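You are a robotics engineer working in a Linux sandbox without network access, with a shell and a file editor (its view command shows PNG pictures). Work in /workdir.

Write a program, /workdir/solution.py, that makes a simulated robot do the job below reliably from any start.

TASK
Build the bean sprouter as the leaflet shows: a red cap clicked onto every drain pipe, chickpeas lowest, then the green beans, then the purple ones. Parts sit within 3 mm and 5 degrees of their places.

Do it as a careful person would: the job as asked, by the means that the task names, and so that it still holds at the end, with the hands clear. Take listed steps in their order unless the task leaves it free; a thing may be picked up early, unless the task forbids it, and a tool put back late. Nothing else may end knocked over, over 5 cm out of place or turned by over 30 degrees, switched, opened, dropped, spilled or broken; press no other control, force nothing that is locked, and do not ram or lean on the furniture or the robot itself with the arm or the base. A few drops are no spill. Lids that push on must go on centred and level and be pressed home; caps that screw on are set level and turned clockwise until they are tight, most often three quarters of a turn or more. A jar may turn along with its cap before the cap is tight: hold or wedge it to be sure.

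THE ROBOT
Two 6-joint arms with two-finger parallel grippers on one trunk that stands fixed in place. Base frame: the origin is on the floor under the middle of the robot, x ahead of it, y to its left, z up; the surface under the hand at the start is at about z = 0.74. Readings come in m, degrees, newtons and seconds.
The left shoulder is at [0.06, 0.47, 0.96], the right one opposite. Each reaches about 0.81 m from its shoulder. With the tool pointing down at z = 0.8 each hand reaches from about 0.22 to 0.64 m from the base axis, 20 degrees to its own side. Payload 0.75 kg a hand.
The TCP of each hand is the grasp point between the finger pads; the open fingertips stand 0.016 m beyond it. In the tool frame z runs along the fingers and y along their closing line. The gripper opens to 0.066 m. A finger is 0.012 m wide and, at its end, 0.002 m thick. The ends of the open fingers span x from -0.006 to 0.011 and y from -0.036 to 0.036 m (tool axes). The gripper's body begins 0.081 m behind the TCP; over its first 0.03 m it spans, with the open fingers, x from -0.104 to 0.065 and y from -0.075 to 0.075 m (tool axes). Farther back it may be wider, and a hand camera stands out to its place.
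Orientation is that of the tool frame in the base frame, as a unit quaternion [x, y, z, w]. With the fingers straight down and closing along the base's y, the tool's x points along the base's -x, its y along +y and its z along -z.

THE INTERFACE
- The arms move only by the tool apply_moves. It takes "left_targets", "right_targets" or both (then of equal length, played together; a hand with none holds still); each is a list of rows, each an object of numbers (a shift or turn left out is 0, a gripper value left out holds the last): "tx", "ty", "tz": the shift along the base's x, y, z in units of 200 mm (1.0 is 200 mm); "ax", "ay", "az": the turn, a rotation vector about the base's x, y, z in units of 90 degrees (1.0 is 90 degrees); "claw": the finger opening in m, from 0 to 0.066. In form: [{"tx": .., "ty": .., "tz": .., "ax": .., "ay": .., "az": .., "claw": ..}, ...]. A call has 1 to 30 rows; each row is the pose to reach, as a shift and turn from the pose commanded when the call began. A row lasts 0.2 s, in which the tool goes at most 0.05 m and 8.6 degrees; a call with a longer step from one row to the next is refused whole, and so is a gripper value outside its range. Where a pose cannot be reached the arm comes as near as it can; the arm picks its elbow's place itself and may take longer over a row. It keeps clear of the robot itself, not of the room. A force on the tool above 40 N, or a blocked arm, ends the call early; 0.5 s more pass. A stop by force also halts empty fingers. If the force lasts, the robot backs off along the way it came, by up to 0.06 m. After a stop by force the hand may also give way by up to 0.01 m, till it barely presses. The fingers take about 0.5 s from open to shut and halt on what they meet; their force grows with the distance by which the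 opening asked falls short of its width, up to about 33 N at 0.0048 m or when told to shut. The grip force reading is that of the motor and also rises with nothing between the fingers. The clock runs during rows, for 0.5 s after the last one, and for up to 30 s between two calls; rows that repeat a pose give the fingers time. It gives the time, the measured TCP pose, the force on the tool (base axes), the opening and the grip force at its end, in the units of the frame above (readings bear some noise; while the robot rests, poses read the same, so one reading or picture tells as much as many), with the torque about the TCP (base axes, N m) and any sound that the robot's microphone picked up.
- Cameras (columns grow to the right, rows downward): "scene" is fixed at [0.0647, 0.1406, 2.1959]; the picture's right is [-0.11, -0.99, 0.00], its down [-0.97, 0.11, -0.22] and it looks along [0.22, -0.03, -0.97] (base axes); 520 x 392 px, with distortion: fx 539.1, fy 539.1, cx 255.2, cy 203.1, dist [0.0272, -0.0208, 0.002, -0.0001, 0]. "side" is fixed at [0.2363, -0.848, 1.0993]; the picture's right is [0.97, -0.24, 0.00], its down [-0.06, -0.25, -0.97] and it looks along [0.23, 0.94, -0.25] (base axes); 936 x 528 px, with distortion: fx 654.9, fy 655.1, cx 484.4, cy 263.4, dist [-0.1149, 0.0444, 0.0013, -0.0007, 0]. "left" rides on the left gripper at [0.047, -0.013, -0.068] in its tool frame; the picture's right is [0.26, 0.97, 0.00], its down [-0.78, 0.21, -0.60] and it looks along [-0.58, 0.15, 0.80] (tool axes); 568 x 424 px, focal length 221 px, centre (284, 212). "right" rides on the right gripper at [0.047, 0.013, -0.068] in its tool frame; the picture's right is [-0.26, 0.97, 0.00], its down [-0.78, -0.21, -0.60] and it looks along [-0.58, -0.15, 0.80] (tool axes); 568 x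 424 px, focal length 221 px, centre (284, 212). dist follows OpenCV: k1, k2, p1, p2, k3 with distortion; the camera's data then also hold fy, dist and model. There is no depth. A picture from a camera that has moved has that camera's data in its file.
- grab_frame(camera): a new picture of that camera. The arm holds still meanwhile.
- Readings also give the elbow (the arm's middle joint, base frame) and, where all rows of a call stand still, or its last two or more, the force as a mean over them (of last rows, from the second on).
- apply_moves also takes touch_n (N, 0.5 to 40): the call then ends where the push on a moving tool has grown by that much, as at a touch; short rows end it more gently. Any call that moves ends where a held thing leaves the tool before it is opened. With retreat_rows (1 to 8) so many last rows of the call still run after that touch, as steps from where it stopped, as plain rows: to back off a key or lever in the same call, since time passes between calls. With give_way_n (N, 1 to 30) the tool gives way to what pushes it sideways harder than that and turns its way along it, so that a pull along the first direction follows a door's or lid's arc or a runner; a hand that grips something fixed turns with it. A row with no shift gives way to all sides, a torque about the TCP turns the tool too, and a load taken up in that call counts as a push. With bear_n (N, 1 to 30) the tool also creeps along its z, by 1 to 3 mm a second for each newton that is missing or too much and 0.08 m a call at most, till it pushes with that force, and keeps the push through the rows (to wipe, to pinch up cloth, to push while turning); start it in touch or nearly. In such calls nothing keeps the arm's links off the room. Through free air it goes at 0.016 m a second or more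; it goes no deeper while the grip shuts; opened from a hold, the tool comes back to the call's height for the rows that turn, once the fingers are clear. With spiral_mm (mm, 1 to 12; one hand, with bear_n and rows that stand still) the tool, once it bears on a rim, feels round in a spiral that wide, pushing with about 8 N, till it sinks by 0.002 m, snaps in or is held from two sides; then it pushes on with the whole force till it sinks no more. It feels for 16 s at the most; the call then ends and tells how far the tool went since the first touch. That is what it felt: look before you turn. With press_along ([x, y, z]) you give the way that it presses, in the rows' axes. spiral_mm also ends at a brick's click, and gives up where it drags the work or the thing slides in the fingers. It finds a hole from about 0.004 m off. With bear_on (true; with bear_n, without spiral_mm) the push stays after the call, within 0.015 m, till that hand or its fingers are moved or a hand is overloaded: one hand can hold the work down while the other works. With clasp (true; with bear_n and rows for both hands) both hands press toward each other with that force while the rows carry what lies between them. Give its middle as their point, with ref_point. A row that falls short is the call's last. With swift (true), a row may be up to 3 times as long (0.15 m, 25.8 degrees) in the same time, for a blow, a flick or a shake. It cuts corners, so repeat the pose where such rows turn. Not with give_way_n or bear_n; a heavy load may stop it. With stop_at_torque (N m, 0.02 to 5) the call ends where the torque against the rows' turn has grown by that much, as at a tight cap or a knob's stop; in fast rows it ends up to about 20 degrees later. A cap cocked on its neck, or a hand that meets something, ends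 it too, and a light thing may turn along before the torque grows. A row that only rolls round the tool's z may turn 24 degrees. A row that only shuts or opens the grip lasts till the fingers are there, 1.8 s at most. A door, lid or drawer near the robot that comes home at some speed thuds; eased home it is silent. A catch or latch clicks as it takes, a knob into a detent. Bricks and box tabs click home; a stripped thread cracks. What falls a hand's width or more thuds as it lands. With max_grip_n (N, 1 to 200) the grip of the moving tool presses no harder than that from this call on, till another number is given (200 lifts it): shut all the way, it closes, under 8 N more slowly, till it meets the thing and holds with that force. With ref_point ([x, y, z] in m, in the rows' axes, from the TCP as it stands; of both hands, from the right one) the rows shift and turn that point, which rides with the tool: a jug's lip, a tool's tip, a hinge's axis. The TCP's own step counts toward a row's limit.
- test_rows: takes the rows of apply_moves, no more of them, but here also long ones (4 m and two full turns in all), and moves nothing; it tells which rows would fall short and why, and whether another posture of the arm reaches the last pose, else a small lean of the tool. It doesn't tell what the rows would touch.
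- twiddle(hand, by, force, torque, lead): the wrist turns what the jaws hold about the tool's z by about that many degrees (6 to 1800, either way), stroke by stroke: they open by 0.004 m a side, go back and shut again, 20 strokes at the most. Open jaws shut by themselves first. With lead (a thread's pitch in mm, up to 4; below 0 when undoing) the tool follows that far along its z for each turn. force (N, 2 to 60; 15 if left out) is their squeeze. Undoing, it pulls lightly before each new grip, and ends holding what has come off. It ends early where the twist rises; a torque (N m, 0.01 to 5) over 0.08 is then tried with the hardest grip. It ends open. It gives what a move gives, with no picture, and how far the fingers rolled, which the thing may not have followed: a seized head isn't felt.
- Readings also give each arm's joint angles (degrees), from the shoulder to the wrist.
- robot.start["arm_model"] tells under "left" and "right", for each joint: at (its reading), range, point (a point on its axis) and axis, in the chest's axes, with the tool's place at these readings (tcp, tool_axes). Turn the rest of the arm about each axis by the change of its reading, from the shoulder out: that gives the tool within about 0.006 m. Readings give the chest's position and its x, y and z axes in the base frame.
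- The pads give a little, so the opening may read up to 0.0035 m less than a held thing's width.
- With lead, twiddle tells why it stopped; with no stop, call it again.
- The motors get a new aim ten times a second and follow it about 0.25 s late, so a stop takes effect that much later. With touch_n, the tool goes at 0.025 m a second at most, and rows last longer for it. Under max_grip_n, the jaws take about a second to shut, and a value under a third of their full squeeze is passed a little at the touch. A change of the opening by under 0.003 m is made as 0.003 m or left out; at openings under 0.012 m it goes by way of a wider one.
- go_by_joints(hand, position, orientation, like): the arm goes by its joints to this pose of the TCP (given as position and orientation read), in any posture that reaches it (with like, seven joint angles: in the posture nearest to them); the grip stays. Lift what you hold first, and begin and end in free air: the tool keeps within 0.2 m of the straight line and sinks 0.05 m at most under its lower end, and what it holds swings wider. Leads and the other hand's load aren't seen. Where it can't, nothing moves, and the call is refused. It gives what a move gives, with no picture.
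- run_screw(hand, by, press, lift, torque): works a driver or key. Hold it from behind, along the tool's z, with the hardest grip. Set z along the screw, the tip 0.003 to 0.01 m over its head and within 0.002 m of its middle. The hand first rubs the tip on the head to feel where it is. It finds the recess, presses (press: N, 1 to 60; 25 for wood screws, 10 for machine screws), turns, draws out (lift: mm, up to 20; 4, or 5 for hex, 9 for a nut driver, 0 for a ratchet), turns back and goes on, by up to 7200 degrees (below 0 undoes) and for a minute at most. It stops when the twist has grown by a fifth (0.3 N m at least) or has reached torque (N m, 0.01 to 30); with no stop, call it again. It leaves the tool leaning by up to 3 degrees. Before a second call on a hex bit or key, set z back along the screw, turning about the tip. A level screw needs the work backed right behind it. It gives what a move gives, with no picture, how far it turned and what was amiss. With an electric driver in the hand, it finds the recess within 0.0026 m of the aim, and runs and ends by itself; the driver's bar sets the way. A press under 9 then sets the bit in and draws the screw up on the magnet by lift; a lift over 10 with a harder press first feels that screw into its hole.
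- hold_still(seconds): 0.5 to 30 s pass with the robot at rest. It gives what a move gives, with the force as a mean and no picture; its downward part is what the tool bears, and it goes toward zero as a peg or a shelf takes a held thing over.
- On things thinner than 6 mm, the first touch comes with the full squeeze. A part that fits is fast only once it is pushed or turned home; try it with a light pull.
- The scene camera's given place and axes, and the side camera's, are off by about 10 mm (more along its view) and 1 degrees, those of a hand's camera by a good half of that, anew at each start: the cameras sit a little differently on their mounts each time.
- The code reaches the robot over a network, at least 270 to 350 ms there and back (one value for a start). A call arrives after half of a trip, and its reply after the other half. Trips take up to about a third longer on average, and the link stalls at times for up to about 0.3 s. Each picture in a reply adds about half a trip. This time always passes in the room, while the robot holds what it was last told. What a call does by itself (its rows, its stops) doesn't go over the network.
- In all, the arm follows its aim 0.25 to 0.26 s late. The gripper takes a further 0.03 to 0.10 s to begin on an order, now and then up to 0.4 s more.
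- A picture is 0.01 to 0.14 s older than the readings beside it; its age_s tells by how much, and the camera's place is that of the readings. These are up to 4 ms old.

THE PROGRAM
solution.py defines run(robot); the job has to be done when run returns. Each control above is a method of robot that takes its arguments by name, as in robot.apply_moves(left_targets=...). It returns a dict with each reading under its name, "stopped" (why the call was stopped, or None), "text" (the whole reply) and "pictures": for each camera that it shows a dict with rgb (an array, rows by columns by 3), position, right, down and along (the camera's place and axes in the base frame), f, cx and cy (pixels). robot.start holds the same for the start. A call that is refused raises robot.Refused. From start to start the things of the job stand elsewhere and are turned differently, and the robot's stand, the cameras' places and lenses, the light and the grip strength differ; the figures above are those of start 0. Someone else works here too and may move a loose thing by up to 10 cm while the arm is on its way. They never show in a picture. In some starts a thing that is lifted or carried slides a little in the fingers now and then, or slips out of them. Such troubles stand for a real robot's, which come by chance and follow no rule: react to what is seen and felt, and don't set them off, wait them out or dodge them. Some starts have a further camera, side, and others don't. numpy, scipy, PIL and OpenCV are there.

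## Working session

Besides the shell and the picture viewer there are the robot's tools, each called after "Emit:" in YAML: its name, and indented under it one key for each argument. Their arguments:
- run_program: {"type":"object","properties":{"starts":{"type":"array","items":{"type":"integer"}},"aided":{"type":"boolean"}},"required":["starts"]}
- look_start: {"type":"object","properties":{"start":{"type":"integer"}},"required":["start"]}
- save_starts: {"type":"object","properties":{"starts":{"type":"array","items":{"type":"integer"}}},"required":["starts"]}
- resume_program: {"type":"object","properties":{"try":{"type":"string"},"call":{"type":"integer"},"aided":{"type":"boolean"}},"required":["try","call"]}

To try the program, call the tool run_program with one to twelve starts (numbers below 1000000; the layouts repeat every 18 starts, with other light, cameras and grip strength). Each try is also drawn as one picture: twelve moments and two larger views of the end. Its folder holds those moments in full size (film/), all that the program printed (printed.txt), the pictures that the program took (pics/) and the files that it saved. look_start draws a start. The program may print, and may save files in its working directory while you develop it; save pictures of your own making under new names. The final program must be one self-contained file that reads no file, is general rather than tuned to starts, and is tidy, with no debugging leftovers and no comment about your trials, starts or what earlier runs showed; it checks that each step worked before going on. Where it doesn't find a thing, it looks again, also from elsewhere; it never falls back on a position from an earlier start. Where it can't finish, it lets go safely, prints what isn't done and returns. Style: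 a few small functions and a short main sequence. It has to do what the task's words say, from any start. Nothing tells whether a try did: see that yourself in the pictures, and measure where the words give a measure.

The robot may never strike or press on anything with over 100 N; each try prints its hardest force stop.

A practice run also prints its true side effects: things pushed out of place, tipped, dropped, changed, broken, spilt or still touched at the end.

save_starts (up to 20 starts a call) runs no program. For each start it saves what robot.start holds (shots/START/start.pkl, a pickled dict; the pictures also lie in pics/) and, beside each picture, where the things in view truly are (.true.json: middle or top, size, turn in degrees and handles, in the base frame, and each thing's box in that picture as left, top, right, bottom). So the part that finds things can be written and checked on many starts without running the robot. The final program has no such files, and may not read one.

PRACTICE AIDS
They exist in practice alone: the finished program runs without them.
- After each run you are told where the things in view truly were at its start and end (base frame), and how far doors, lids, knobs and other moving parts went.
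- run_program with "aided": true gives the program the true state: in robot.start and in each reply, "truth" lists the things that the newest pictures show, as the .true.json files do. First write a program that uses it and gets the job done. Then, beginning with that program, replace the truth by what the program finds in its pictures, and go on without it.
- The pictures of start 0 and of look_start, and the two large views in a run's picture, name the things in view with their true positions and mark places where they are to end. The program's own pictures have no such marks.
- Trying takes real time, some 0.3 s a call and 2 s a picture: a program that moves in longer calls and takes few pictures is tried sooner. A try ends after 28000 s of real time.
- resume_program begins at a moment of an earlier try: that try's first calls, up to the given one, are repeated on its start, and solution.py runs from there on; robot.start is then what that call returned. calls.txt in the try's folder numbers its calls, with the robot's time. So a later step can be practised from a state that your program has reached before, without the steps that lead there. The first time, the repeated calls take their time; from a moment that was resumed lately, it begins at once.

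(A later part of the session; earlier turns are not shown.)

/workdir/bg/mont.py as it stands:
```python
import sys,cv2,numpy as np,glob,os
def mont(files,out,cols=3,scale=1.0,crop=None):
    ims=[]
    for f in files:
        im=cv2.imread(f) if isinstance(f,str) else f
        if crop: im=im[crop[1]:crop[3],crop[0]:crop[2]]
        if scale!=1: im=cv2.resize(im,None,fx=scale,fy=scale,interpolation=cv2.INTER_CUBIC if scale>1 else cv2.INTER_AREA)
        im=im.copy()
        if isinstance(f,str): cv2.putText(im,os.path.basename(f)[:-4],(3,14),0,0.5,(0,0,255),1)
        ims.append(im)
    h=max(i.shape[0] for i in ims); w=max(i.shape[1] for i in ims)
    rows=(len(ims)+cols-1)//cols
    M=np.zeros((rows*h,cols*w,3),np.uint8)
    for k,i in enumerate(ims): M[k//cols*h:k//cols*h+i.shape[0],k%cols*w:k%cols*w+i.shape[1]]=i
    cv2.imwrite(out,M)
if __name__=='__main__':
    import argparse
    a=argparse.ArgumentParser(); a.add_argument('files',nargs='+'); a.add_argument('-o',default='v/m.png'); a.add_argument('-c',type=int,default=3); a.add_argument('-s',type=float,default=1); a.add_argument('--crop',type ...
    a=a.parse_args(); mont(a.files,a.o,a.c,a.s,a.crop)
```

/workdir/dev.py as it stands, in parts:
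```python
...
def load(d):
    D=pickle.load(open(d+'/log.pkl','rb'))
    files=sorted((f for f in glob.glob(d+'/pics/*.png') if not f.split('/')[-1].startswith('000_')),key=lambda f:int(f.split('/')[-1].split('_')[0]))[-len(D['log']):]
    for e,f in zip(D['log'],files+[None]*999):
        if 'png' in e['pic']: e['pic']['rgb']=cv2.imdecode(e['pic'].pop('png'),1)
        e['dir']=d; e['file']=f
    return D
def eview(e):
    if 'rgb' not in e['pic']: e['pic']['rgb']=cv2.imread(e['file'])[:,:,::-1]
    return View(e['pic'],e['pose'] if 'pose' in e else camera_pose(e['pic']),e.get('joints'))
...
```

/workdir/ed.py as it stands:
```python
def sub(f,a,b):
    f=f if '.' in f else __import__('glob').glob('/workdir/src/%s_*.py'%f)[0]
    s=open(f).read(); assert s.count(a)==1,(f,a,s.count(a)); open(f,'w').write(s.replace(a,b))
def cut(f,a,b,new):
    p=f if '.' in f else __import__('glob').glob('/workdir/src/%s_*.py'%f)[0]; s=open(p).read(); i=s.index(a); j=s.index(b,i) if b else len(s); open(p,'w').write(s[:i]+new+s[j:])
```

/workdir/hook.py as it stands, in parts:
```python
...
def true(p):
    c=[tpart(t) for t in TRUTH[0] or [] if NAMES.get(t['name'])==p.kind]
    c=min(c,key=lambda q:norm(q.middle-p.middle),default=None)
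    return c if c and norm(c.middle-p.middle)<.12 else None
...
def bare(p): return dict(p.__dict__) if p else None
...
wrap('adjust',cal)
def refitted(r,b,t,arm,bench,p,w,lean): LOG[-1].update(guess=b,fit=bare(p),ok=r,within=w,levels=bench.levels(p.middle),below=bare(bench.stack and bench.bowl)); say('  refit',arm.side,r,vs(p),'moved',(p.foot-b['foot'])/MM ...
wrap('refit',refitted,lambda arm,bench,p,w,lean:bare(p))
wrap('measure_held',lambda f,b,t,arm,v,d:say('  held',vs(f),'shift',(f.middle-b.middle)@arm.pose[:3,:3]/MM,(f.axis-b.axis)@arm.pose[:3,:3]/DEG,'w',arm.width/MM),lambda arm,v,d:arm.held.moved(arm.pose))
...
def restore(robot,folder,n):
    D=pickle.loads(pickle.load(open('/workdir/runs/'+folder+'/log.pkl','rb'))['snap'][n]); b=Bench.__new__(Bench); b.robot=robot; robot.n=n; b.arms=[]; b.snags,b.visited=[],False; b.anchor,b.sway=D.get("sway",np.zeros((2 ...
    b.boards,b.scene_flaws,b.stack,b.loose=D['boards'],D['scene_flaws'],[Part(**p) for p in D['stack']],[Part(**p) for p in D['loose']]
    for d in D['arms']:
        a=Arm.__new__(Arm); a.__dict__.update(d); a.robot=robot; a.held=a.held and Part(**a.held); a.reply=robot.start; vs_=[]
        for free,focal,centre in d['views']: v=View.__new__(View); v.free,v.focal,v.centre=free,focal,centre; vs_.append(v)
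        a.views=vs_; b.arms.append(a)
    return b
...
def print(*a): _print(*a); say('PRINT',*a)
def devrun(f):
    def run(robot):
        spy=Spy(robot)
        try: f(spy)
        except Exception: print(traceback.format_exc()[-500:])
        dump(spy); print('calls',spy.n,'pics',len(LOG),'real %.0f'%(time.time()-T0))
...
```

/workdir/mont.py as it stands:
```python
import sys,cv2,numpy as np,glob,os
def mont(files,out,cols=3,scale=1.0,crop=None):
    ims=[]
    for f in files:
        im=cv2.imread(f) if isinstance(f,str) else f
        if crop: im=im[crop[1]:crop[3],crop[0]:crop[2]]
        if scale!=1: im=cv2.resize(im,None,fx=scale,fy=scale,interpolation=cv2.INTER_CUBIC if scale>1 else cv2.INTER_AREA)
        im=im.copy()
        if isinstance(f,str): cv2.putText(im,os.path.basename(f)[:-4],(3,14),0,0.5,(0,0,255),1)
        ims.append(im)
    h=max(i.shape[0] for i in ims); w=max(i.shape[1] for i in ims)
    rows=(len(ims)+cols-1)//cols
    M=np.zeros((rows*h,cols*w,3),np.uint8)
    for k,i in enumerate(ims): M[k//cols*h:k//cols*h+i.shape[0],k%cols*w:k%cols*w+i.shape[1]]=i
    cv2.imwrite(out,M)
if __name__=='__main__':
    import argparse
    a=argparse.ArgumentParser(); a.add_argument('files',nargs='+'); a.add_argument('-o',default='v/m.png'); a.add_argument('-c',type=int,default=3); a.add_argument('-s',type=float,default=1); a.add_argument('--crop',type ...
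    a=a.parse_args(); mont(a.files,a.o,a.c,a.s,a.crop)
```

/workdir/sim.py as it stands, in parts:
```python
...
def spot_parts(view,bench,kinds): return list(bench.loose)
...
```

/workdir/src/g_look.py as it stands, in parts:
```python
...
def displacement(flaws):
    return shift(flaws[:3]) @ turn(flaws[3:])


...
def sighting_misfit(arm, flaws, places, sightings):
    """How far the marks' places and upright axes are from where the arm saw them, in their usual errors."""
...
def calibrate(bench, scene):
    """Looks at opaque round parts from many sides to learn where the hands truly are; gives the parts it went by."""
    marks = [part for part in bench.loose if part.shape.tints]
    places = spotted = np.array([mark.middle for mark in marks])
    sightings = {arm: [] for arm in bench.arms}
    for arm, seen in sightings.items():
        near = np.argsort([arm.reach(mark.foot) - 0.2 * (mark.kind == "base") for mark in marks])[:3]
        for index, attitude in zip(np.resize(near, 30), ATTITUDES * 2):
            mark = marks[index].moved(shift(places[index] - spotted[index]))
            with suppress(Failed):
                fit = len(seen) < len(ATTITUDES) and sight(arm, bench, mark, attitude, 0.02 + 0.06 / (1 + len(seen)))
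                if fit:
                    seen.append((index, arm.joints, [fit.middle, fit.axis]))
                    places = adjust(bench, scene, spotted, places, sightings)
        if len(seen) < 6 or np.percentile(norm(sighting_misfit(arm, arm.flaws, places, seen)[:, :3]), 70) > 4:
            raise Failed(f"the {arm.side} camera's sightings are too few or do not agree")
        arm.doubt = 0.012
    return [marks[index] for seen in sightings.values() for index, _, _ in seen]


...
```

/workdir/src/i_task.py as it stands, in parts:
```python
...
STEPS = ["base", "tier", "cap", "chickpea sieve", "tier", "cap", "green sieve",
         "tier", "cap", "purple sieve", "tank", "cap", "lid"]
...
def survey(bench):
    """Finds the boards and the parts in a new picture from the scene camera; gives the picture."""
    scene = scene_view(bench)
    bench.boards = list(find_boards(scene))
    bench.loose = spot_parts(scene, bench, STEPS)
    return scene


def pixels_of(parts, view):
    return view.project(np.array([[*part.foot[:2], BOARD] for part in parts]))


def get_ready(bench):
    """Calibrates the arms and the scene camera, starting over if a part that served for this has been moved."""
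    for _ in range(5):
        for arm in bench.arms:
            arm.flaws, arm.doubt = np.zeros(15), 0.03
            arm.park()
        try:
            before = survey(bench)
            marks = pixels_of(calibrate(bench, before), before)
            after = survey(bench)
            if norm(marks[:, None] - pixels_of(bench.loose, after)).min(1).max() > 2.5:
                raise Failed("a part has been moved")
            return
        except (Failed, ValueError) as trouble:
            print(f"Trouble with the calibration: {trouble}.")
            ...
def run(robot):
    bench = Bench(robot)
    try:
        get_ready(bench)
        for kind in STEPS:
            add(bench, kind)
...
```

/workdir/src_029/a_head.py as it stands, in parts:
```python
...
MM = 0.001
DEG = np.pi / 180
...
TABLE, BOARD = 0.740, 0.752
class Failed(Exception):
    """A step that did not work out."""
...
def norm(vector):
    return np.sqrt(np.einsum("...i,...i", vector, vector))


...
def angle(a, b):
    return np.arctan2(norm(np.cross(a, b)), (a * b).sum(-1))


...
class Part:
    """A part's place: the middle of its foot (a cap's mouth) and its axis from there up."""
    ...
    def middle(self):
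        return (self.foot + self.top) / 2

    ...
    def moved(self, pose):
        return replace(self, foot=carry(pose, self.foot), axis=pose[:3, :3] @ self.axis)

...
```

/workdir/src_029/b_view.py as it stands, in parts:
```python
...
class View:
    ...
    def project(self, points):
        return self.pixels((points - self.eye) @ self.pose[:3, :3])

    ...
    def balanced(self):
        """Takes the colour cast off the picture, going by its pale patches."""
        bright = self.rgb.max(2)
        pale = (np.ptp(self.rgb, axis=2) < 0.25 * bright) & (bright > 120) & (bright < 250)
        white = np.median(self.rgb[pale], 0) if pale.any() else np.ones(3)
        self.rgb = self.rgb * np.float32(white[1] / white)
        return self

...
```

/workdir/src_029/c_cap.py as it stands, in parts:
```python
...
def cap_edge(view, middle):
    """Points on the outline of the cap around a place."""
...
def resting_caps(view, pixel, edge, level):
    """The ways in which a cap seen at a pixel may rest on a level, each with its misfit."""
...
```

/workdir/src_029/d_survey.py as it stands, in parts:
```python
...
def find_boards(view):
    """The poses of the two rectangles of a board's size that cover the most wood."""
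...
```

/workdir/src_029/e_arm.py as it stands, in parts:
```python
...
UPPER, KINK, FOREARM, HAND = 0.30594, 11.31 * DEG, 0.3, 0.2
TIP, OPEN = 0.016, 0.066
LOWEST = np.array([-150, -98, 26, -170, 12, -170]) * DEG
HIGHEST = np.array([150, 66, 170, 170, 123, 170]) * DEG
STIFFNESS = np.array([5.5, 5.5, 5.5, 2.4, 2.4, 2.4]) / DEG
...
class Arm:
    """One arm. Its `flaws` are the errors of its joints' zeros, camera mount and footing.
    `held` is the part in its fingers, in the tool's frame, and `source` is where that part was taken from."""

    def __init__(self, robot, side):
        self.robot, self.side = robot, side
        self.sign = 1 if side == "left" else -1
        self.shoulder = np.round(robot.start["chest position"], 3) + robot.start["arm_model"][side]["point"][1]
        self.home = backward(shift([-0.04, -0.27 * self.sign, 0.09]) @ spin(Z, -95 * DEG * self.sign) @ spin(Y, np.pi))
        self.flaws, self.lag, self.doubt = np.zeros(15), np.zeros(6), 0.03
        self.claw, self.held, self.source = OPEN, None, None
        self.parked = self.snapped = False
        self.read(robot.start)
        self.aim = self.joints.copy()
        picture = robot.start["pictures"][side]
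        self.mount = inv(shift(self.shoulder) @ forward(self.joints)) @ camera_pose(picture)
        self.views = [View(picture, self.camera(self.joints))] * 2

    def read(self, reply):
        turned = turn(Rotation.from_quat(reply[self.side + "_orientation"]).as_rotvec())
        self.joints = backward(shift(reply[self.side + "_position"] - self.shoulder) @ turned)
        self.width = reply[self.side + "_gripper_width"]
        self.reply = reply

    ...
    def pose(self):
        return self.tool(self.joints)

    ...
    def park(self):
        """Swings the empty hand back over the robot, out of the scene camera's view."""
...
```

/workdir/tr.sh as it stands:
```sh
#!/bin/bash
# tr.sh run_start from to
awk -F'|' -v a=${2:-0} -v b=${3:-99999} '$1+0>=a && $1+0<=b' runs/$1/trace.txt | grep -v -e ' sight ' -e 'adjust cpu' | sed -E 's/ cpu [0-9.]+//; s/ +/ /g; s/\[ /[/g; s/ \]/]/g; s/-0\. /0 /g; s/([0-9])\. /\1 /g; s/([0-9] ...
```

```bash
cd /workdir && export OMP_NUM_THREADS=1 OPENBLAS_NUM_THREADS=1 && python3 - <<'E'
from ed import *
cut('i','def get_ready(bench):','def run(robot):','''def get_ready(bench):
    """Calibrates the arms and the scene camera, starting over if a part that served for this has been moved."""
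    for arm in bench.arms:
        arm.park()
    for _ in range(5):
        try:
            before = survey(bench)
            marks = pixels_of(calibrate(bench, before), before)
            after = survey(bench)
            if norm(marks[:, None] - pixels_of(bench.loose, after)).min(1).max() < 2.5:
                return
            raise Failed("a part has been moved")
        except (Failed, ValueError) as trouble:
            print(f"Trouble with the calibration: {trouble}.")
            bench.scene_flaws = np.zeros(6)
            for arm in bench.arms:
                arm.flaws, arm.doubt = np.zeros(15), UNSURE
    raise Failed("the arms could not be calibrated")


''')
sub('e','TIP, OPEN = 0.016, 0.066\n','TIP, OPEN = 0.016, 0.066\nSURE, UNSURE = 0.012, 0.03\n')
sub('e','np.zeros(15), np.zeros(6), 0.03','np.zeros(15), np.zeros(6), UNSURE')
sub('e','''camera mount and footing.
    `held`''','''camera mount and footing,
    and `doubt` is the room it leaves for not knowing them well.
    `held`''')
sub('g','arm.doubt = 0.012','arm.doubt = SURE')
sub('hook.py',"def refitted(r,b,t,arm,bench,p,w,lean):","def refitted(r,b,t,arm,bench,p,w,lean,least=0):")
sub('hook.py',"lambda arm,bench,p,w,lean:bare(p))","lambda arm,bench,p,w,lean,least=0:bare(p))")
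E
cat sim.py | head -80; cat allq.sh
cat > t65.py <<'E'
exec(open('dev.py').read())
# before/after stability of the marks' pixels
for run in sorted(glob.glob('runs/029_start*')+glob.glob('runs/025_start*')):
    D=load(run); C=D['extra']['cal']; sc=[e for e in D['log'] if e['cam']=='scene'][:2]
    class Rb: start={}
    b=restore(Rb(),run[5:],min(D['snap'])); b.stack=[]
    v0=eview(sc[0]).balanced(); v1=eview(sc[1]).balanced(); v1.pose=v1.pose@displacement(b.scene_flaws)
    b.boards=list(find_boards(v1)); b.loose=spot_parts(v1,b,STEPS)
    used=sorted({s[0] for v in C['S'].values() for s in v}); m=v0.project(C['spotted'][used]*[1,1,0]+BOARD*Z)
    pc=[np.percentile(norm(sighting_misfit(a,a.flaws,C['places'],C['S'][a.side])[:,:3]),70) for a in b.arms]
    print(run[5:],norm(m[:,None]-pixels_of(b.loose,v1)).min(1),np.array(pc))
E
python3 t65.py
```

```text
"""kinematic dry run with perfect vision: python3 sim.py layout [seed] [-v]"""
exec(open('dev.py').read()); LOG.append({})
def world(k,rng):
    T=json.load(open(f'shots/{k}/pics/000_scene.true.json'))['things']
    more=json.load(open(f'shots/{k+18}/pics/000_scene.true.json'))['things']+sum([load(d)['log'][0]['truth'] for d in glob.glob('runs/013_*') if int(d.split('start')[1])%18==k],[])
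    for t in more:
        if not any(u['name']==t['name'] and np.allclose(u['centre'],t['centre'],atol=.01) for u in T): T.append(t)
    boards=[shift(t['centre'])@spin(Z,(t['yaw']+90)*DEG) for t in T if 'board' in t['name']]; parts=[]
    for t in T:
        if t['name'] in NAMES:
            if t['name']=='siphon cap': t['yaw']=rng.uniform(0,360); t.setdefault('tilt',90)
            p=tpart(t)
            while p.kind=='cap' and p.middle[2]<.755 and min(outside(b,p.outline(16)[0]).min() for b in boards)<-.0005: t['yaw']=rng.uniform(0,360); p=tpart(t)
            if p.kind=='tier' and t.get('tilt',0)>3: a=(spin(Z,70*DEG)@spin(Y,t['tilt']*DEG))[:3,2]; p=Part('tier',p.middle-a*.022,a)
            parts.append(p)
    if len(sys.argv)>2 and int(sys.argv[2])>=10:
        m=origin(np.mean(boards,0)); rng=np.random.default_rng(int(sys.argv[2])*100+k); parts=[p for p in parts if p.kind!='cap']
        for p in parts:
            old=p.foot
            for _ in range(20):
                p.foot=old+np.r_[rng.uniform(-.02,.02,2),0]
                if p.lean<.01 and all(norm((p.foot-q.foot)[:2])>(p.shape.radius+q.shape.radius+12)*MM for q in parts if q is not p) and (min(outside(b,p.foot) for b in boards)<-.03 or p.kind=='base' and min(outside(b,p.foot) for b in boards)>.065): break
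                p.foot=old
        while sum(p.kind=='cap' for p in parts)<4:
            side=1 if sum(p.kind=='cap' for p in parts)<2 else -1
            c=m+[rng.uniform(-.2,-.11) if rng.random()<.7 else rng.uniform(-.1,.11),side*rng.uniform(.13,.42),0]; u=rng.random(); a=Z if u<.12 else -Z if u<.16 else spin(Z,rng.uniform(0,7))[:3,0]
            e=min(outside(b,c) for b in boards); c[2]=(BOARD if e<0 else TABLE)+(.012 if a[2] else .009); p=Part('cap',c-a*.012,a); O=p.outline(16)[0].reshape(-1,3)
            if (e<-.004 or min(outside(b,O).min() for b in boards)>0) and min(q.distance(O).min() for q in parts)>.02 and min(norm((O[:,None]-carry(b,PEGS))[...,:2]).min() for b in boards)>.004 and min(norm((c-carry(b,PEGS))[...,:2]).min() for b in boards)>.012: parts.append(p)
    return boards,parts
class Rob:
    class Refused(Exception): pass
    def __init__(s,k): s.start=pickle.load(open(f'shots/{k}/start.pkl','rb')); s.r=dict(s.start); s.n=0; s.t=0; s.P={h:shift(s.start[h+'_position'])@turn(Rotation.from_quat(s.start[h+'_orientation']).as_rotvec()) for h in('left','right')}; s.worst=9
    def rep(s):
        s.n+=1; s.t+=.85
        for h in s.P: s.r[h+'_position']=origin(s.P[h]).tolist(); s.r[h+'_orientation']=Rotation.from_matrix(s.P[h][:3,:3]).as_quat().tolist()
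        return dict(s.r,heard='snap' if any(f.name=='press' for f in traceback.extract_stack()) else '')
    def go_by_joints(s,hand,position,orientation,like): s.P[hand]=shift(position)@turn(Rotation.from_quat(orientation).as_rotvec()); return s.rep()
    def apply_moves(s,**kw):
        for h in s.P:
            if h+'_targets' in kw:
                P0=s.P[h].copy(); arm=[a for a in B.arms if a.side==h][0]; assert len(kw[h+'_targets'])<=30
                for r in kw[h+'_targets']:
                    P=turn(np.array([r['ax'],r['ay'],r['az']])*90*DEG)@P0; P[:3,3]=origin(P0)+.2*np.array([r['tx'],r['ty'],r['tz']]); d=inv(s.P[h])@P
                    assert norm(origin(d))<.05 and norm(rotvec(d))<8.6*DEG; s.P[h]=P; s.t+=.2
                    if norm(origin(d))>.014:
                        g=B.gaps(carry(P,hand_points(arm.claw,arm.held)[0])).min(1)
                        if g.min()<.006: print('  close',s.n,h,g.argmin(),g.min()/MM,[f.name for f in traceback.extract_stack()[-12:] if f.name!='g'][-7:-3])
                    if slack(backward(shift(-arm.shoulder)@P))<-4*DEG: print('  limit',backward(shift(-arm.shoulder)@P)/DEG)
        return s.rep()
    def grab_frame(s,camera): s.n+=1; s.t+=2.4; return dict(pictures=s.start['pictures'])
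STIFFNESS*=1e3
def softness(q): return 0*q,0*q
k=int(sys.argv[1]); rng=np.random.default_rng(int(sys.argv[2]) if len(sys.argv)>2 else 0); rob=Rob(k); B=Bench(rob); B.boards,B.loose=world(k,rng); NOTES=[]
def say(*a):
    if '-v' in sys.argv: print(*a)
    if 'plan' in a[0]: NOTES.append('%s:%s%s/%.1f'%(a[1][:3],a[3] and a[3][0],a[4] and a[4][5:],a[2]))
def dump(r): pass
def refit(arm,bench,p,w,lean):
    arm.look()
    if any(f.name=='find_on_stack' for f in traceback.extract_stack()) and p.kind!=bench.bowl.kind: return False
    if p.kind=='cap' and p.foot[2]<.775:
        m=p.middle; p.axis=Z if p.lean<30*DEG else -Z if p.lean>150*DEG else unit(p.axis*[1,1,0]); m[2]=bench.level(m)+(.012 if p.axis[2] else .009); p.foot=m-p.axis*.012
    return True
def measure_held(arm,v,d): return arm.held.moved(arm.pose)
def gripping(arm): return arm.held is not None
def fit_round(view,g,*a): LAST[0]=g; return replace(g,quality=1)
def scene_view(bench):
    for arm in bench.arms: put_away(arm,bench)
    v=copy.copy(B.arms[0].views[0]); v.joints=None; return v
def spot_parts(view,bench,kinds): return list(bench.loose)
for a in B.arms: a.park(); a.doubt=.012
if '-i' in sys.argv: raise SystemExit
t0=time.time()
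try:
    for kind in STEPS:
        if any(p.kind==kind for p in B.loose): add(B,kind)
        else: print('missing',kind); B.stack.append(seat_for(B,kind))
except Failed as e: print('FAILED',e)
print(k,'site',B.stack[0].foot[:2]/MM,'calls',rob.n,'time %.0f cpu %.0f'%(rob.t,time.time()-t0),' '.join(NOTES))
#!/bin/bash
export OMP_NUM_THREADS=1 OPENBLAS_NUM_THREADS=1
for s in "$@"; do for k in $(seq 0 17); do echo $k $s; done; done | xargs -P2 -L1 sh -c 'timeout 200 python3 sim.py $0 $1 > v/sim_$0_$1.txt 2>&1 || echo TIMEOUT >> v/sim_$0_$1.txt'
for s in "$@"; do for k in $(seq 0 17); do f=v/sim_${k}_$s.txt; [ $(wc -l < $f) -gt 1 ] && { echo "== $k $s"; sort $f | uniq -c | cut -c1-170 | head -5; }; done; done
for s in "$@"; do cat v/sim_*_$s.txt; done | grep -o "calls [0-9]*" | sort | cut -c7- | tr '\n' ' '
025_start90 [0.5 0.9 0.9 0.9] [1.1 0.7]
025_start91 [0.4 0.6 0.6 0.7 0.6] [0.7 0.8]
025_start92 [ 0.2  0.1  0.5 22.1] [0.9 0.5]
025_start93 [0.6 0.9 0.3 0.3] [0.8 0.6]
025_start94 [0.7 0.6 0.3 1. ] [0.6 0.7]
025_start95 [0.3 0.5 0.4 0.3] [0.9 0.8]
025_start96 [0.2 0.7 0.3 0.6] [0.8 1.2]
025_start97 [0.3 0.3 1.1 0.9] [0.9 0.7]
025_start98 [0.1 0.9 0.8 0.4] [1. 1.]
025_start99 [0.6 0.7 0.8 0.4] [1.1 1.3]
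029_start112 [1.  0.3 0.3 0.1] [0.7 0.6]
029_start113 [0.8 0.4 0.5 1. ] [0.6 0.9]
029_start114 [0.9 0.2 0.6 1.1] [0.8 0.8]
029_start115 [0.7 0.8 0.8 0.9] [0.6 0.8]
029_start116 [0.5 0.9 0.3 0.9] [0.6 0.8]
029_start117 [0.6 0.5 0.2 0.1] [0.8 0.9]
029_start124 [0.2 0.4 0.2 0.2] [0.6 0.7]
029_start126 [ 0.7  0.7 20.3  0.7] [0.8 1.1]
029_start127 [1.  0.4 0.8 0.5 0.3] [0.8 1. ]
029_start128 [ 0.8 24.3  0.7  1. ] [1.7 7.9]
```

```bash
cd /workdir && export OMP_NUM_THREADS=1 OPENBLAS_NUM_THREADS=1 && sed -i 's/min(1).max() < 2.5/min(1).max() < 2/' src/i_task.py && sed -i 's/^def refit(arm,bench,p,w,lean):/def refit(arm,bench,p,w,lean,least=0):/' sim.py && cat t51.py t53.py; for s in 114 127; do echo == $s; ./tr.sh 029_start$s 70 900 150 | grep -e STEP -e sway -e 'down [15]' -e release | sed -E 's/ \[[^]]*\] F.*//; s/release \(\(\[[^]]*\]\), /rel /; s/, .F.*//' | tr '\n' ';' | sed 's/;[0-9]* STEP/\n/g'; done
```

```text
exec(open('dev.py').read())
for d in sys.argv[1:]:
    D=load('runs/'+d); L=D['log']; s=''; prev=None; print(d); b0=None; last=None
    for e in L:
        if e['tag']=='line_up': last=e
        if not e.get('truth'): continue
        T=[tpart(t) for t in e['truth'] if t['name'] in NAMES]; b=[t for t in T if t.kind=='base']
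        if not b or e['tag'] not in('line_up','sight_stack/locate','locate','overviews/scene_view'): continue
        b=b[0]; up=sorted([t for t in T if t.kind in('tier','tank','lid') and norm((t.foot-b.foot)[:2])<.01 and abs((t.foot[2]-.779+.019)%.038-.019)<.003 and not(e['tag']=='line_up')],key=lambda t:t.foot[2])
        if not up: continue
        b0=b0 or b; f=lambda d:'%2d,%2d'%tuple((d[:2]/MM).round()); now='[%s] '%f(b.foot-b0.foot)+'  '.join(f(t.foot-b0.foot) for t in up)
        if last: print('  %3d %s %-5s'%(last['n'],last['cam'][0],last['held']['kind'][:5]),now); last=None
exec(open('dev.py').read())
for d in sys.argv[1:]:
    D=load('runs/'+d); S={'left':[],'right':[]}
    for e in D['log']:
        if not e.get('fit') or not e.get('ok') or e['cam']=='scene': continue
        f=Part(**e['fit']); TRUTH[0]=e['truth']; t=true(f); b=[tpart(t) for t in e['truth'] if t['name']=='sprouter base']
        if f.kind not in('base','tier','tank','lid') or not t or not b or norm((f.foot-b[0].foot)[:2])>.01 or f.foot[0]>.42 or e['tag'] not in('locate','sight_stack/locate'): continue
        top=f.top if f.kind!='lid' else f.middle; tt=t.top if f.kind!='lid' else t.middle
        S[e['cam']].append('%d%s%+.1f%+.1f'%(round((t.foot[2]-.74)/.038),'h' if e.get('held') else ':',*((top-tt)[:2]/MM)))
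    for k in S: print(d[-2:],k[0],' '.join(S[k]))
== 114
79 rel []
 tier;96 sway [0 -0] true [0 0];109 down 5 [1.6 -1.6 2.1];111 down 5 [0 -0.6 2];113 rel ([-0.2, -0.7, 42.7])
 cap;136 rel ([5.7, -281.3, -25.2]);140 sway [0.3 0.2] true [0 0];158 down 5 [1 -0.4 -0];160 rel ([0.8, -0.4, 3.8])
 chickpea sieve;173 sway [0.2 -1.2] true [0 -1];188 down 5 [0.7 0.8 0.4];192 down 10 [0.1 1.2 1.7];194 rel ([0 , 2.2, 5.1])
 tier;203 sway [-0.2 0.8] true [-1 0];216 down 5 [0.7 -1.6 2.2];218 down 5 [0 -0.5 2.6];220 rel ([0.1, -1.2, 42.2])
 cap;243 rel ([108.5, 324 , -54.8]);261 rel ([71.7, 320.1, -63]);267 sway [-1.6 -1.1] true [-1 -1];284 down 5 [0.2 0.2 0];286 rel ([1.5, 1 , 3.6])
 green sieve;294 sway [1 2.4] true [0 1];311 down 5 [-0.3 0.5 1.6];313 down 5 [-1 -0.1 2.4];317 down 10 [-0.3 0.2 1.4];319 rel ([-1.1, -1.6, 8.4])
 tier;331 sway [-1.6 -0.4] true [0 -1];345 down 5 [-0.4 -0.5 1.7];347 down 5 [0.4 0.2 0.4];349 rel ([1.6, 0.3, 39.4])
 cap;374 rel ([69.5, 335 , -99.9]);378 sway [0.6 -0.6] true [1 -1];398 down 5 [-0.9 1.4 0.2];400 down 5 [-1.4 1.4 0.1];402 rel ([-1.9, 1.8, 3.4])
 purple sieve;409 sway [-1 3] true [0 2];424 down 5 [1.1 1.7 -0.1];426 down 5 [2 2.5 4.3];428 down 5 [1 2 1];432 down 10 [0.6 0.9 1.7];434 rel ([1.4, -1.5, 10])
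 tank;444 sway [0.4 2] true [1 2];457 down 5 [-0.9 -0.2 1.4];459 down 5 [-1.5 -0.5 0];461 rel ([-1.7, -2.1, 38.5])
 cap;485 rel ([73.7, -218.8, -138.1]);489 sway [-1.5 0.3] true [-1 0];507 rel ([0.5, 0 , 2.8])
 lid;514 sway [-0.2 2] true [-1 1];529 down 5 [-0.2 -0.3 -0];531 down 5 [0.6 -0.3 2.2];535 down 10 [0.5 0.1 1.7];537 rel ([0.6, -1.4, 40.8]);== 127
81 rel []
 tier;96 sway [0 0] true [0 0];109 down 5 [1.3 -0.8 1.7];111 down 5 [-0.1 0.2 1.4];113 rel ([0.1, 0 , 41])
 cap;134 rel ([101.1, -389.6, -28.9]);152 rel ([140.2, -402.9, -37.1]);183 sway [0.6 -1.1] true [0 1];203 rel ([94.1, 337.2, -24.1]);207 sway [-0.2 -0.8] true [0 1];220 sway [-0.5 -0.6] true [0 1];229 rel ([-0.2, 0 , 3.4])
 chickpea sieve;255 sway [-1.2 0.2] true [-1 1];269 sway [-1.2 0.4] true [-1 1];276 down 5 [1.1 1.6 3.5];278 down 5 [0 1.9 1.7];280 down 5 [0.5 2.2 2.3];284 down 10 [-0.5 0.8 0.2];286 rel ([0.5, 0.5, 10.3])
 tier;295 sway [-0.5 0.3] true [-1 -1];308 down 5 [0.4 -1.6 0.8];310 down 5 [-0.7 -0.9 2.2];312 rel ([-0.2, -1.2, 40.2])
 cap;341 rel ([91.8, 339.6, -62.2]);345 sway [0 -1.3] true [0 -1];358 sway [-0.6 -1] true [0 -1];366 rel ([0.4, 1 , 4.1])
 green sieve;373 sway [0.3 -0.7] true [0 -1];388 down 5 [0.9 2.6 4.5];390 down 5 [0.1 1.7 1.3];392 down 5 [0.3 0.3 -0.1];396 down 10 [0.6 1.7 3.2];398 rel ([0.5, 2.5, 12])
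 tier;408 sway [-0.7 -0.1] true [0 0];422 down 5 [0.4 -0.4 0.3];424 rel ([0.6, -0.3, 37.5])
 cap;446 rel ([75.9, -403.3, -114.4]);450 sway [0.4 0.3] true [0 0];466 rel ([0.3, 0.4, 7.1])
 purple sieve;473 sway [1.2 2] true [0 0];489 down 5 [-0.3 1.2 4];491 down 5 [-0.2 -0.1 0.2];495 down 10 [0.1 0.8 1.8];497 rel ([-0.7, -0.6, 9])
 tank;507 sway [-2.3 1.3] true [-2 1];520 down 5 [0.9 -2.1 1];522 down 5 [0 -0.7 0.7];524 rel ([1.7, -1.9, 39.3])
 cap;534 sway [1.6 -0.5] true [0 -1];553 rel ([-0.4, -0.1, 6.9])
 lid;560 sway [1.6 -2] true [0 -1];575 down 5 [-0.9 -0.2 8.9];577 down 5 [-0.5 0.2 1.4];581 down 10 [0.3 0.9 4.9];583 rel ([-0.9, 2.7, 52.3]);
```

```bash
cd /workdir && export OMP_NUM_THREADS=1 OPENBLAS_NUM_THREADS=1 && for s in 112 113 114 115 116 117 124 126 127; do ./tr.sh 029_start$s 70 900 150 | sed -n '/STEP lid/,$p' | grep -e plan -e sway -e 'down [15]' -e release -e held -e refit -e line | sed -E 's/ \[[^]]*\] F.*//; s/release \(\(\[[^]]*\]\), /rel /; s/, .F.*//; s/ \[[0-9]+ -?[0-9]+ [0-9]+\]//; s/ moved \[[^]]*\]//; s/ shift.*//; s/lean /l/; s/tilt /t/g; s/refit right True//;s/^[0-9]+ //' | tail -9 | tr '\n' ';'; echo; echo; done
```

```text
sway [-0.5 0.3] true [0 -1]; lid l0.1 q 0.83 err [2.8 1.2 -0.3] t0 ;held lid l0.2 q 0.60 err [1.9 0.6 -0.2] t0;held lid l0.6 q 0.64 err [2 0.7 -0.2] t1;line t20 True tank l0.0 q 0.00 err [0.8 0.5 0] t0 TRUE rel [0 1 78] t1 est [1.2 1 77.9];down 5 [0 0.5 2.7];down 10 [0.2 0.4 2.1];rel ([0.7, 0.4, 41.7]); lid l0.5 q 0.75 err [1.7 -0.4 -0.6] t0 TRUE rel [1 1 38] t0;

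held lid l0.4 q 0.81 err [-1.6 3.3 0.1] t0;held lid l0.4 q 0.74 err [-2.5 4.4 -0.9] t0;line t1 True tank l0.0 q 0.00 err [-2.6 4.1 0] t0 TRUE rel [-2 -1 81] t0 est [-1.9 -0.8 80.1];down 5 [0.3 1.3 1.3];down 5 [0.9 1.2 0.6];down 5 [0.4 0 0.2];down 10 [0.9 0.7 1.7];rel ([0.2, 0.6, 40.8]); lid l0.2 q 0.75 err [-1.5 4.7 -0.5] t0 TRUE rel [0 0 38] t0;

 lid l0.3 q 0.75 err [-7.5 -5.2 0.5] t0 ;held lid l0.3 q 0.68 err [-7.7 -5.7 0.4] t1;held lid l0.4 q 0.71 err [-4.2 -2.9 -1.5] t0;line t10 True tank l0.0 q 0.00 err [-3.8 -3.2 0] t0 TRUE rel [1 -1 80] t0 est [0.7 -0.7 78.5];down 5 [-0.2 -0.3 -0];down 5 [0.6 -0.3 2.2];down 10 [0.5 0.1 1.7];rel ([0.6, -1.4, 40.8]); lid l0.3 q 0.80 err [-4.5 -2.1 -1.7] t0 TRUE rel [-1 -1 38] t0;

sway [-0.3 -0.4] true [0 0]; lid l0.4 q 0.71 err [2.4 -2.2 0.1] t0 ;held lid l2.6 q 0.57 err [1.6 -1.8 0.3] t0;held lid l0.9 q 0.66 err [2.2 -1.8 -0.9] t2;line t23 True tank l0.0 q 0.00 err [1.1 -2.4 0] t0 TRUE rel [-1 0 80] t2 est [-0.1 0.4 79.1];down 5 [0.3 0.6 1.4];down 10 [-0.8 0.3 2.3];rel ([-0.6, 0.7, 40.5]); lid l0.1 q 0.67 err [0.4 -1.3 -0.9] t0 TRUE rel [0 0 38] t0;

 lid l0.2 q 0.81 err [-3.6 -4.5 -0.4] t0 ;held lid l0.3 q 0.68 err [-4.3 -3.7 -0.2] t0;held lid l0.7 q 0.72 err [1.1 -1.9 0.5] t0;line t19 True tank l0.0 q 0.00 err [0.9 -1.8 0] t0 TRUE rel [-1 0 77] t0 est [-0.9 -0.3 77.5];down 5 [-0.3 -0.6 1.8];down 5 [0.6 -1.2 2.6];down 10 [-0.1 -0.5 0.4];rel ([-0.6, -2.4, 42.1]); lid l0.3 q 0.79 err [0.2 -2.6 -0.1] t0 TRUE rel [0 1 38] t0;

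 lid l0.1 q 0.84 err [1 -2.2 0.1] t0 ;held lid l0.5 q 0.77 err [1.2 -1.6 0.8] t0;held lid l0.5 q 0.77 err [7.3 0.2 -0.9] t1;line t10 True tank l0.0 q 0.00 err [7 -0.4 0] t0 TRUE rel [-1 -1 80] t1 est [-1 -0.3 79.1];down 5 [0.4 0.6 0.6];down 5 [0.4 0.2 1.5];down 10 [0 -0.6 1.8];rel ([0 , -1.3, 40.8]); lid l0.2 q 0.81 err [6.9 -0.4 -1.2] t0 TRUE rel [1 0 38] t0;

sway [1.3 0.4] true [1 0]; lid l0.1 q 0.74 err [-6.1 -6.6 -0.1] t0 ;held lid l0.3 q 0.59 err [-6.3 -6 0.6] t0;held lid l0.4 q 0.64 err [-4.6 -5.2 -1.1] t0;line t20 True tank l0.0 q 0.00 err [-4 -5.7 0] t0 TRUE rel [1 -2 76] t0 est [0.5 -1.6 74.9];down 5 [-0.8 -0.6 0.4];down 10 [-0.3 -0.6 1.9];rel ([-1.2, -0.8, 39.4]); lid l0.3 q 0.80 err [-4.5 -5.8 -2] t0 TRUE rel [0 0 38] t0;

 lid l0.6 q 0.89 err [9.4 5 -0.4] t0 ;held lid l0.6 q 0.71 err [8.1 4.4 0.2] t0;held lid l0.6 q 0.74 err [6.3 4.4 -0.4] t1;line t20 True tank l0.0 q 0.00 err [5.4 4.3 0] t0 TRUE rel [0 0 79] t1 est [1 0.1 78.6];down 5 [0.1 0.4 2.7];down 5 [-0.5 -0.1 0.9];down 10 [0.2 -0.1 2.2];rel ([-1.2, 0.3, 42.9]); lid l0.6 q 0.74 err [5.6 4.2 -1.1] t0 TRUE rel [0 0 38] t0;

 lid l0.3 q 0.84 err [0.3 2.8 0.3] t0 ;held lid l0.5 q 0.81 err [0.7 2.6 0.8] t0;held lid l0.2 q 0.63 err [1.7 1.6 2.9] t1;line t20 True tank l0.0 q 0.00 err [0.8 0.6 0] t0 TRUE rel [0 0 71] t1 est [1 1 73.9];down 5 [-0.9 -0.2 8.9];down 5 [-0.5 0.2 1.4];down 10 [0.3 0.9 4.9];rel ([-0.9, 2.7, 52.3]); lid l0.7 q 0.66 err [0.4 0.7 2.7] t0 TRUE rel [0 -1 38] t0;
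```

```bash
cd /workdir && ./tr.sh 029_start127 165 900 150 | grep -B5 -A6 'no way' | grep -v -e settle -e 'stack moved' | cut -c1-140; ./tr.sh 029_start117 0 900 150 | grep -B7 -A7 'PRINT Tr' | grep -v -e 'stack moved' -e sway| cut -c1-140
```

```text
166 PRINT Trouble with the cap: the stack is not to be found.
167 grip 66.00 65.70
173 refit left True cap [294 307 749] lean 90.0 q 0.90 err [-0.7 0.5 -11.7] tilt 86 moved [-7.8 5.8 -2.7] 
173 plan cap 7.00 None None
173 plan cap 7.00 None None
173 PRINT Trouble with the cap: no way to take the cap.
174 grip 66.00 65.90
177 refit left False cap [329 52 795] lean 0.0 q 0.00 moved [0 0 0] 
179 refit left False cap [329 52 795] lean 0.0 q 0.00 moved [0 0 0] 
181 refit left False tier [329 52 801] lean 0.0 q 0.00 err [-2 3.6 0] tilt 0 moved [0 0 0] TRUE rel [0 0 0] tilt 0
183 refit left True tier [331 49 802] lean 0.2 q 0.47 err [-0.1 1.3 1.2] tilt 0 moved [1.9 -2.4 1.2] TRUE rel [0 0 0] tilt 0
--
314 DONE tier real 1740
314 STEP cap
319 refit left True cap [294 306 749] lean 90.0 q 0.90 err [-0.9 0.2 -11.8] tilt 86 moved [-8.2 5.4 -2.8] 
319 plan cap 7.00 None None
319 plan cap 7.00 None None
319 PRINT Trouble with the cap: no way to take the cap.
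320 grip 66.00 65.90
326 refit left True cap [291 307 761] lean 89.9 q 0.89 err [-3.8 1.2 -0.3] tilt 86 moved [-10.9 6.6 8.7] 
326 plan cap 1.51 left tilt 28
326 plan cap 7.00 None None
328 refit left True cap [290 308 761] lean 90.0 q 0.97 err [-4.7 1.6 0] tilt 86 moved [-0.9 0.2 0.4] 
120 !! apply_moves None ["right hand out of reach, approached as far as the arm can: row 1 (row 1: the arm would meet the robot's body; shor
121 !! apply_moves None ["right hand out of reach, approached as far as the arm can: row 1 (row 1: the arm would meet the robot's body; shor
122 !! apply_moves None ["right hand out of reach, approached as far as the arm can: row 1 (row 1: the arm would meet the robot's body; shor
123 !! apply_moves None ["right hand out of reach, approached as far as the arm can: row 1 (row 1: the arm would meet the robot's body; shor
124 !! apply_moves None ["right hand out of reach, approached as far as the arm can: row 1 (row 1: the arm would meet the robot's body; shor
124 settle 5 [-0.3 0.9 4.3] [-0.2 0 -0.2]
125 !! apply_moves None ["right hand out of reach, approached as far as the arm can: row 1 (row 1: the arm would meet the robot's body; shor
125 PRINT Trouble with the cap: the fingers do not get down to the cap.
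126 grip 42.00 42.10
132 refit right True cap [295 -198 761] lean 90.0 q 0.92 err [4 -1.5 -0] tilt 90 moved [12.4 1.9 9] 
132 plan cap 7.00 None None
132 plan cap 1.12 right tilt 0
135 refit right True cap [295 -197 761] lean 89.9 q 1.00 err [3.8 -0.8 0.1] tilt 90 moved [-0.2 0.6 0.1] 
136 settle 0 [0 -0.9 0.5] [-0.1 0 -0.1]
140 settle 3 [-0.1 -0.3 -0.6] [0 0.2 -0.2]
--
202 refit right True tier [322 -14 801] lean 0.0 q 0.56 err [6.3 -1.6 -0.1] tilt 0 moved [0.4 -0.1 -0.1] TRUE rel [0 0 0] tilt 0
204 refit right True chickpea sieve [552 -254 766] lean 0.4 q 0.79 err [2.9 -3.6 -0.3] tilt 0 moved [-0.3 0 0.2] 
205 settle 0 [1.6 1.3 1.8] [0 -0.2 0.1]
206 settle 0 [0.4 0.3 1.3] [-0.1 -0.2 0.1]
207 grip 0.00 0.00
209 PRINT Trouble with the chickpea sieve: the chickpea sieve is not in the hand.
210 grip 12.00 12.10
216 refit right True chickpea sieve [524 -266 766] lean 0.1 q 0.81 err [2.7 -4.1 -0.3] tilt 0 moved [-1.2 1.4 -0.3] 
216 plan chickpea sieve 0.52 right tilt 0
218 refit right True tier [322 -14 801] lean 0.3 q 0.54 err [5.7 -1.6 0.3] tilt 0 moved [-0.7 -0.1 0.3] TRUE rel [0 0 0] tilt 0
220 refit right True chickpea sieve [524 -266 766] lean 0.3 q 0.79 err [2.7 -4.3 -0.2] tilt 0 moved [0 -0.2 0] 
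```

```bash
cd /workdir && export OMP_NUM_THREADS=1 OPENBLAS_NUM_THREADS=1 && cat src/c_cap.py; grep -h "robot's body" runs/0*/trace.txt | cut -c1-330 | awk 'NR%7==1' | head -5; grep -c "robot's body" runs/0*/trace.txt | grep -v ':0'; ./tr.sh 029_start117 112 120 100 | grep -v '!!'
```

```text
# ---------------------------------------------------------------- caps in a picture

def redness(rgb):
    return rgb @ np.float32([1, -2.2, 1.2])


def red_spots(view, level):
    """The pixels at the middle of the compact red patches that are about as large as a cap."""
    smooth = cv2.GaussianBlur(view.rgb, (0, 0), 0.7)
    red = redness(smooth)
    labels, _ = ndimage.label((red > 0.2 * smooth[..., 0]) & (red > 20))
    spots = []
    for label, box in enumerate(ndimage.find_objects(labels), 1):
        patch = ndimage.binary_fill_holes(labels[box] == label)
        pixels = np.argwhere(patch)[:, ::-1] + [box[1].start, box[0].start]
        pixel = pixels.mean(0)
        size = (view.on_level(pixel, level) - view.eye) @ view.pose[:3, 2] / MM / view.focal[0]
        r, g, b = np.median(smooth[box][patch], 0)
        compact = np.mean(norm(pixels - pixel) ** 2) < 0.3 * len(pixels)
        if size > 0 and 150 < len(pixels) * size ** 2 < 1100 and compact and g - b > -0.12 * (r - g):
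            spots.append(pixel)
    return spots


def cap_edge(view, middle):
    """Points on the outline of the cap around a place."""
    size = view.focal[0] * MM / ((middle - view.eye) @ view.pose[:3, 2])
    steps = np.arange(3 * size, 22 * size, 0.25)
    rays = view.project(middle) + ring(90)[:, None, :2, 0] * steps[:, None]
    red = sample(redness(cv2.GaussianBlur(view.rgb, (0, 0), 0.6)), rays)
    fall = -ndimage.gaussian_filter1d(red, 2, axis=1, order=1)
    inside = np.cumsum(red < 0.2 * np.median(red[:, :8]), axis=1) < 8
    later = np.maximum.accumulate((red * inside)[:, ::-1], axis=1)[:, ::-1]
    edge = rays[np.arange(90), (fall * inside * (later <= red + 5)).argmax(1)]
    return edge[(edge > 1).all(1) & (edge < np.array(view.rgb.shape[1::-1]) - 2).all(1)]


def beyond_hull(points, edge):
    """How far the edge points lie outside the points' convex hull."""
    points = points.reshape(-1, 2)
    hull = points[cv2.convexHull(points.astype(np.float32), returnPoints=False)[:, 0]]
    normals = unit(np.roll(hull, -1, 0) - hull)[:, ::-1] * [1, -1]
    return ((edge[:, None] - hull) * normals).sum(-1).max(1)


def fit_cap(view, edge, guess, spread):
    """Fits a cap's outline to edge points; spread is the guess's doubt (3 shifts, 2 turns in its frame).
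    Seen from an end, the glossy wall mirrors the table, so the end's own outline counts as well."""
    facing = unit(view.eye - guess.middle) @ guess.axis
    outlines = [slice(3)] + [slice(1, 3) if facing > 0 else slice(1)] * int(abs(facing) > np.cos(30 * DEG))

    def posed(change):
        axis = (guess.frame @ turn(np.r_[change[3:], 0]))[:3, 2]
        return replace(guess, foot=guess.middle + change[:3] - axis * norm(guess.top - guess.middle), axis=axis)

    def misfit(values):
        circles = view.project(posed(values[:5] * spread).outline(32)[0])
        offs = np.array([beyond_hull(circles[some], edge) for some in outlines]) + 0.3 + 0.2 * values[5]
        off = offs[abs(offs).argmin(0), np.arange(len(edge))]
        return np.r_[1.5 * off / (1 + (off / 0.7) ** 2) ** 0.375, values]

    fit = least_squares(misfit, np.zeros(6), max_nfev=25)
    cap = posed(fit.x[:5] * spread)
    return replace(cap, quality=float(np.mean(abs(fit.fun[:-6]) < 0.8)) - 0.01 * (fit.x ** 2).sum()), fit.cost


def hole_misfit(view, cap):
    """How badly the darkness of the end that faces the camera agrees with its being the mouth."""
    facing = unit(view.eye - cap.middle) @ cap.axis
    end = cap.top if facing > 0 else cap.foot
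    red = cv2.GaussianBlur(view.rgb[..., 0], (0, 0), 1.0)
    around = view.project(end + (cap.frame @ ring(12))[:, :3, 0] * 5.7 * MM)
    dark = 1 - sample(red, view.project(end)[None, None]).item() / np.median(sample(red, around[None]))
    return np.clip(abs(facing) * 4 - 1, 0, 1) * np.clip((dark - 0.25) * np.sign(facing) * 8, -1, 1)


def resting_caps(view, pixel, edge, level):
    """The ways in which a cap seen at a pixel may rest on a level, each with its misfit."""
    axes = [Z, -Z] + list(ring(8)[:, :3, 0])
    for axis in axes:
        middle = view.on_level(pixel, level + (12 if axis[2] else 9) * MM)
        spread = np.r_[8 * MM, 8 * MM, 0.5 * MM, 0.3 * DEG if axis[2] else 40 * DEG, 0.3 * DEG]
        cap, misfit = fit_cap(view, edge, Part("cap", middle - axis * 12 * MM, axis), spread)
        yield misfit + 12 * hole_misfit(view, cap), cap


def find_cap(view, near, within, levels):
    """The cap that rests on one of the levels nearest to a place, or None."""
    spots = [view.on_level(pixel, near[2]) for pixel in red_spots(view, near[2])]
    for spot in sorted(spots, key=lambda spot: norm(spot - near)):
        edge = cap_edge(view, spot)
        if norm(spot - near) < within and len(edge) > 45:
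            ways = [way for level in levels for way in resting_caps(view, edge.mean(0), edge, level)]
            cap = min(ways, key=lambda way: way[0])[1]
            if cap.quality > GOOD:
                return cap
    return None
119|322   !! apply_moves None ["right hand out of reach, approached as far as the arm can: row 4 (row 4: the arm would meet the robot's body; short by 0.005 m and 0.0 degrees)"]
runs/029_start117/trace.txt:7
115 refit right True cap [295 -197 761] lean 89.9 q 0.88 err [3.7 -1.4 -0] tilt 90 moved [12.1 2.2 8
115 plan cap 4.09 right tilt 28
115 plan cap 7.00 None None
118 refit right True cap [293 -197 761] lean 90.0 q 0.85 err [2.2 -1.4 -0.1] tilt 90 moved [-1.5 -0.
```

```bash
cd /workdir && export OMP_NUM_THREADS=1 OPENBLAS_NUM_THREADS=1 && cat > t66.py <<'E'
exec(open('dev.py').read())
for run in sorted(glob.glob('runs/029_start*')+glob.glob('runs/025_start*')+glob.glob('runs/022_start*'))[int(sys.argv[1])::2]:
    D=load(run)
    for e in D['log']:
        if e.get('fit') and e['fit']['kind']=='cap' and e.get('ok') and len(e.get('levels',[]))==2 and e['levels'][0]<.75:
            TRUTH[0]=e['truth']; f=Part(**e['fit']); t=true(f)
            if not t: continue
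            v=eview(e); edge=cap_edge(v,f.middle); r=[min(resting_caps(v,edge.mean(0),edge,l),key=lambda w:w[0]) for l in e['levels']]
            k=int(t.middle[2]>.757); print(run[5:],e['n'],e['tag'][:6],'lvl',k,'tilt',t.quality,'margin %.1f'%(r[1-k][0]-r[k][0]),'cost %.1f'%r[k][0],'d %.0f'%(norm(v.eye-f.middle)/MM),'slant %.0f'%(angle(v.eye-f.middle,Z)/DEG))
E
(python3 t66.py 0 > v/a.txt & python3 t66.py 1 > v/b.txt; wait); cat v/a.txt v/b.txt | wc -l; cat v/a.txt v/b.txt | sort -k9 -n | head -14;  cat v/a.txt v/b.txt | awk '{print $9}' | sort -n | awk 'NR%8==0' | tr '\n' ' '
```

```text
100
029_start127 319 locate lvl 1 tilt 86 margin -2.9 cost 13.1 d 179 slant 14
029_start127 173 locate lvl 1 tilt 86 margin -1.3 cost 10.1 d 177 slant 14
029_start127 326 locate lvl 1 tilt 86 margin 0.0 cost 11.0 d 163 slant 13
022_start68 242 locate lvl 0 tilt 180 margin 2.3 cost -1.0 d 161 slant 15
029_start124 113 locate lvl 1 tilt 90 margin 3.1 cost 21.0 d 164 slant 14
022_start84 108 locate lvl 1 tilt 90 margin 4.4 cost 8.7 d 165 slant 16
022_start88 414 locate lvl 1 tilt 86 margin 7.2 cost 10.4 d 155 slant 16
022_start68 244 pick lvl 0 tilt 180 margin 9.3 cost -5.5 d 152 slant 7
029_start127 328 pick lvl 1 tilt 86 margin 12.0 cost 6.4 d 162 slant 4
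025_start94 467 locate lvl 0 tilt 90 margin 12.5 cost 4.3 d 165 slant 15
022_start88 322 pick lvl 1 tilt 89 margin 12.6 cost 7.2 d 160 slant 6
022_start89 363 pick lvl 1 tilt 89 margin 13.2 cost 8.9 d 152 slant 4
025_start95 333 locate lvl 0 tilt 89 margin 13.3 cost 14.1 d 165 slant 15
029_start127 190 pick lvl 1 tilt 89 margin 13.7 cost 8.2 d 160 slant 4
9.3 14.3 15.5 16.8 19.0 20.9 23.6 26.6 28.7 35.5 38.4 47.0 
```

```bash
cd /workdir && export OMP_NUM_THREADS=1 OPENBLAS_NUM_THREADS=1 && python3 - <<'E'
from ed import *
sub('c','''    """The cap that rests on one of the levels nearest to a place, or None."""''','''    """The cap nearest to a place, or None. It rests on one of the levels; in doubt, on that of the place."""''')
sub('c','''            ways = [way for level in levels for way in resting_caps(view, edge.mean(0), edge, level)]
''','''            ways = [(misfit + 5 * (abs(level + 10 * MM - near[2]) > 6 * MM), cap)
                    for level in levels for misfit, cap in resting_caps(view, edge.mean(0), edge, level)]
''')
E
cat runs/0[12]*/printed.txt | grep -e Trouble -e Stopped | sed -E 's/(chickpeas|green beans|purple beans|chickpea sieve|green sieve|purple sieve)/sieve/g' | cut -c1-150 | sort | uniq -c | sort -rn | head -30; ls -d runs/02[2589]* | wc -l; grep -h '!!' runs/02[259]*/trace.txt | grep -v snap | sed -E 's/^[0-9|]+ +//; s/[0-9.]+/N/g' | cut -c1-140 | sort | uniq -c | sort -rn | head
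```

```text
      7 Trouble with the sieve: the sieve has moved.
      4 Trouble with the cap: no way to take the cap.
      4 Stopped, as the sieve could not be put in. Not done: sieve, tier, cap, sieve, tier, cap, sieve, tank, cap, lid.
      3 Trouble with the sieve: the stack is not to be found.
      2 Trouble with the cap: the cap has moved.
      2 Stopped, as the cap could not be put in. Not done: cap, lid.
      1 Trouble with the sieve: the sieve is not in the hand.
      1 Trouble with the sieve: the fingers do not get down to the sieve.
      1 Trouble with the cap: the stack is not to be found.
      1 Trouble with the cap: the fingers do not get down to the cap.
      1 Trouble with the base: the base has moved.
      1 Stopped, as the tank could not be put in. Not done: tank, cap, lid.
      1 Stopped, as the sieve could not be put in. Not done: sieve, tier, cap, sieve, tank, cap, lid.
      1 Stopped, as the cap could not be put in. Not done: cap, sieve, tier, cap, sieve, tier, cap, sieve, tank, cap, lid.
44
      7 !! apply_moves None ["right hand out of reach, approached as far as the arm can: row N (row N: the arm would meet the robot's body; short by
      1 !! apply_moves stopped in row N (left hand): the held thing left the tool; the commanded pose is now the measured one []
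      1 !! apply_moves None ['heard: thud']
```

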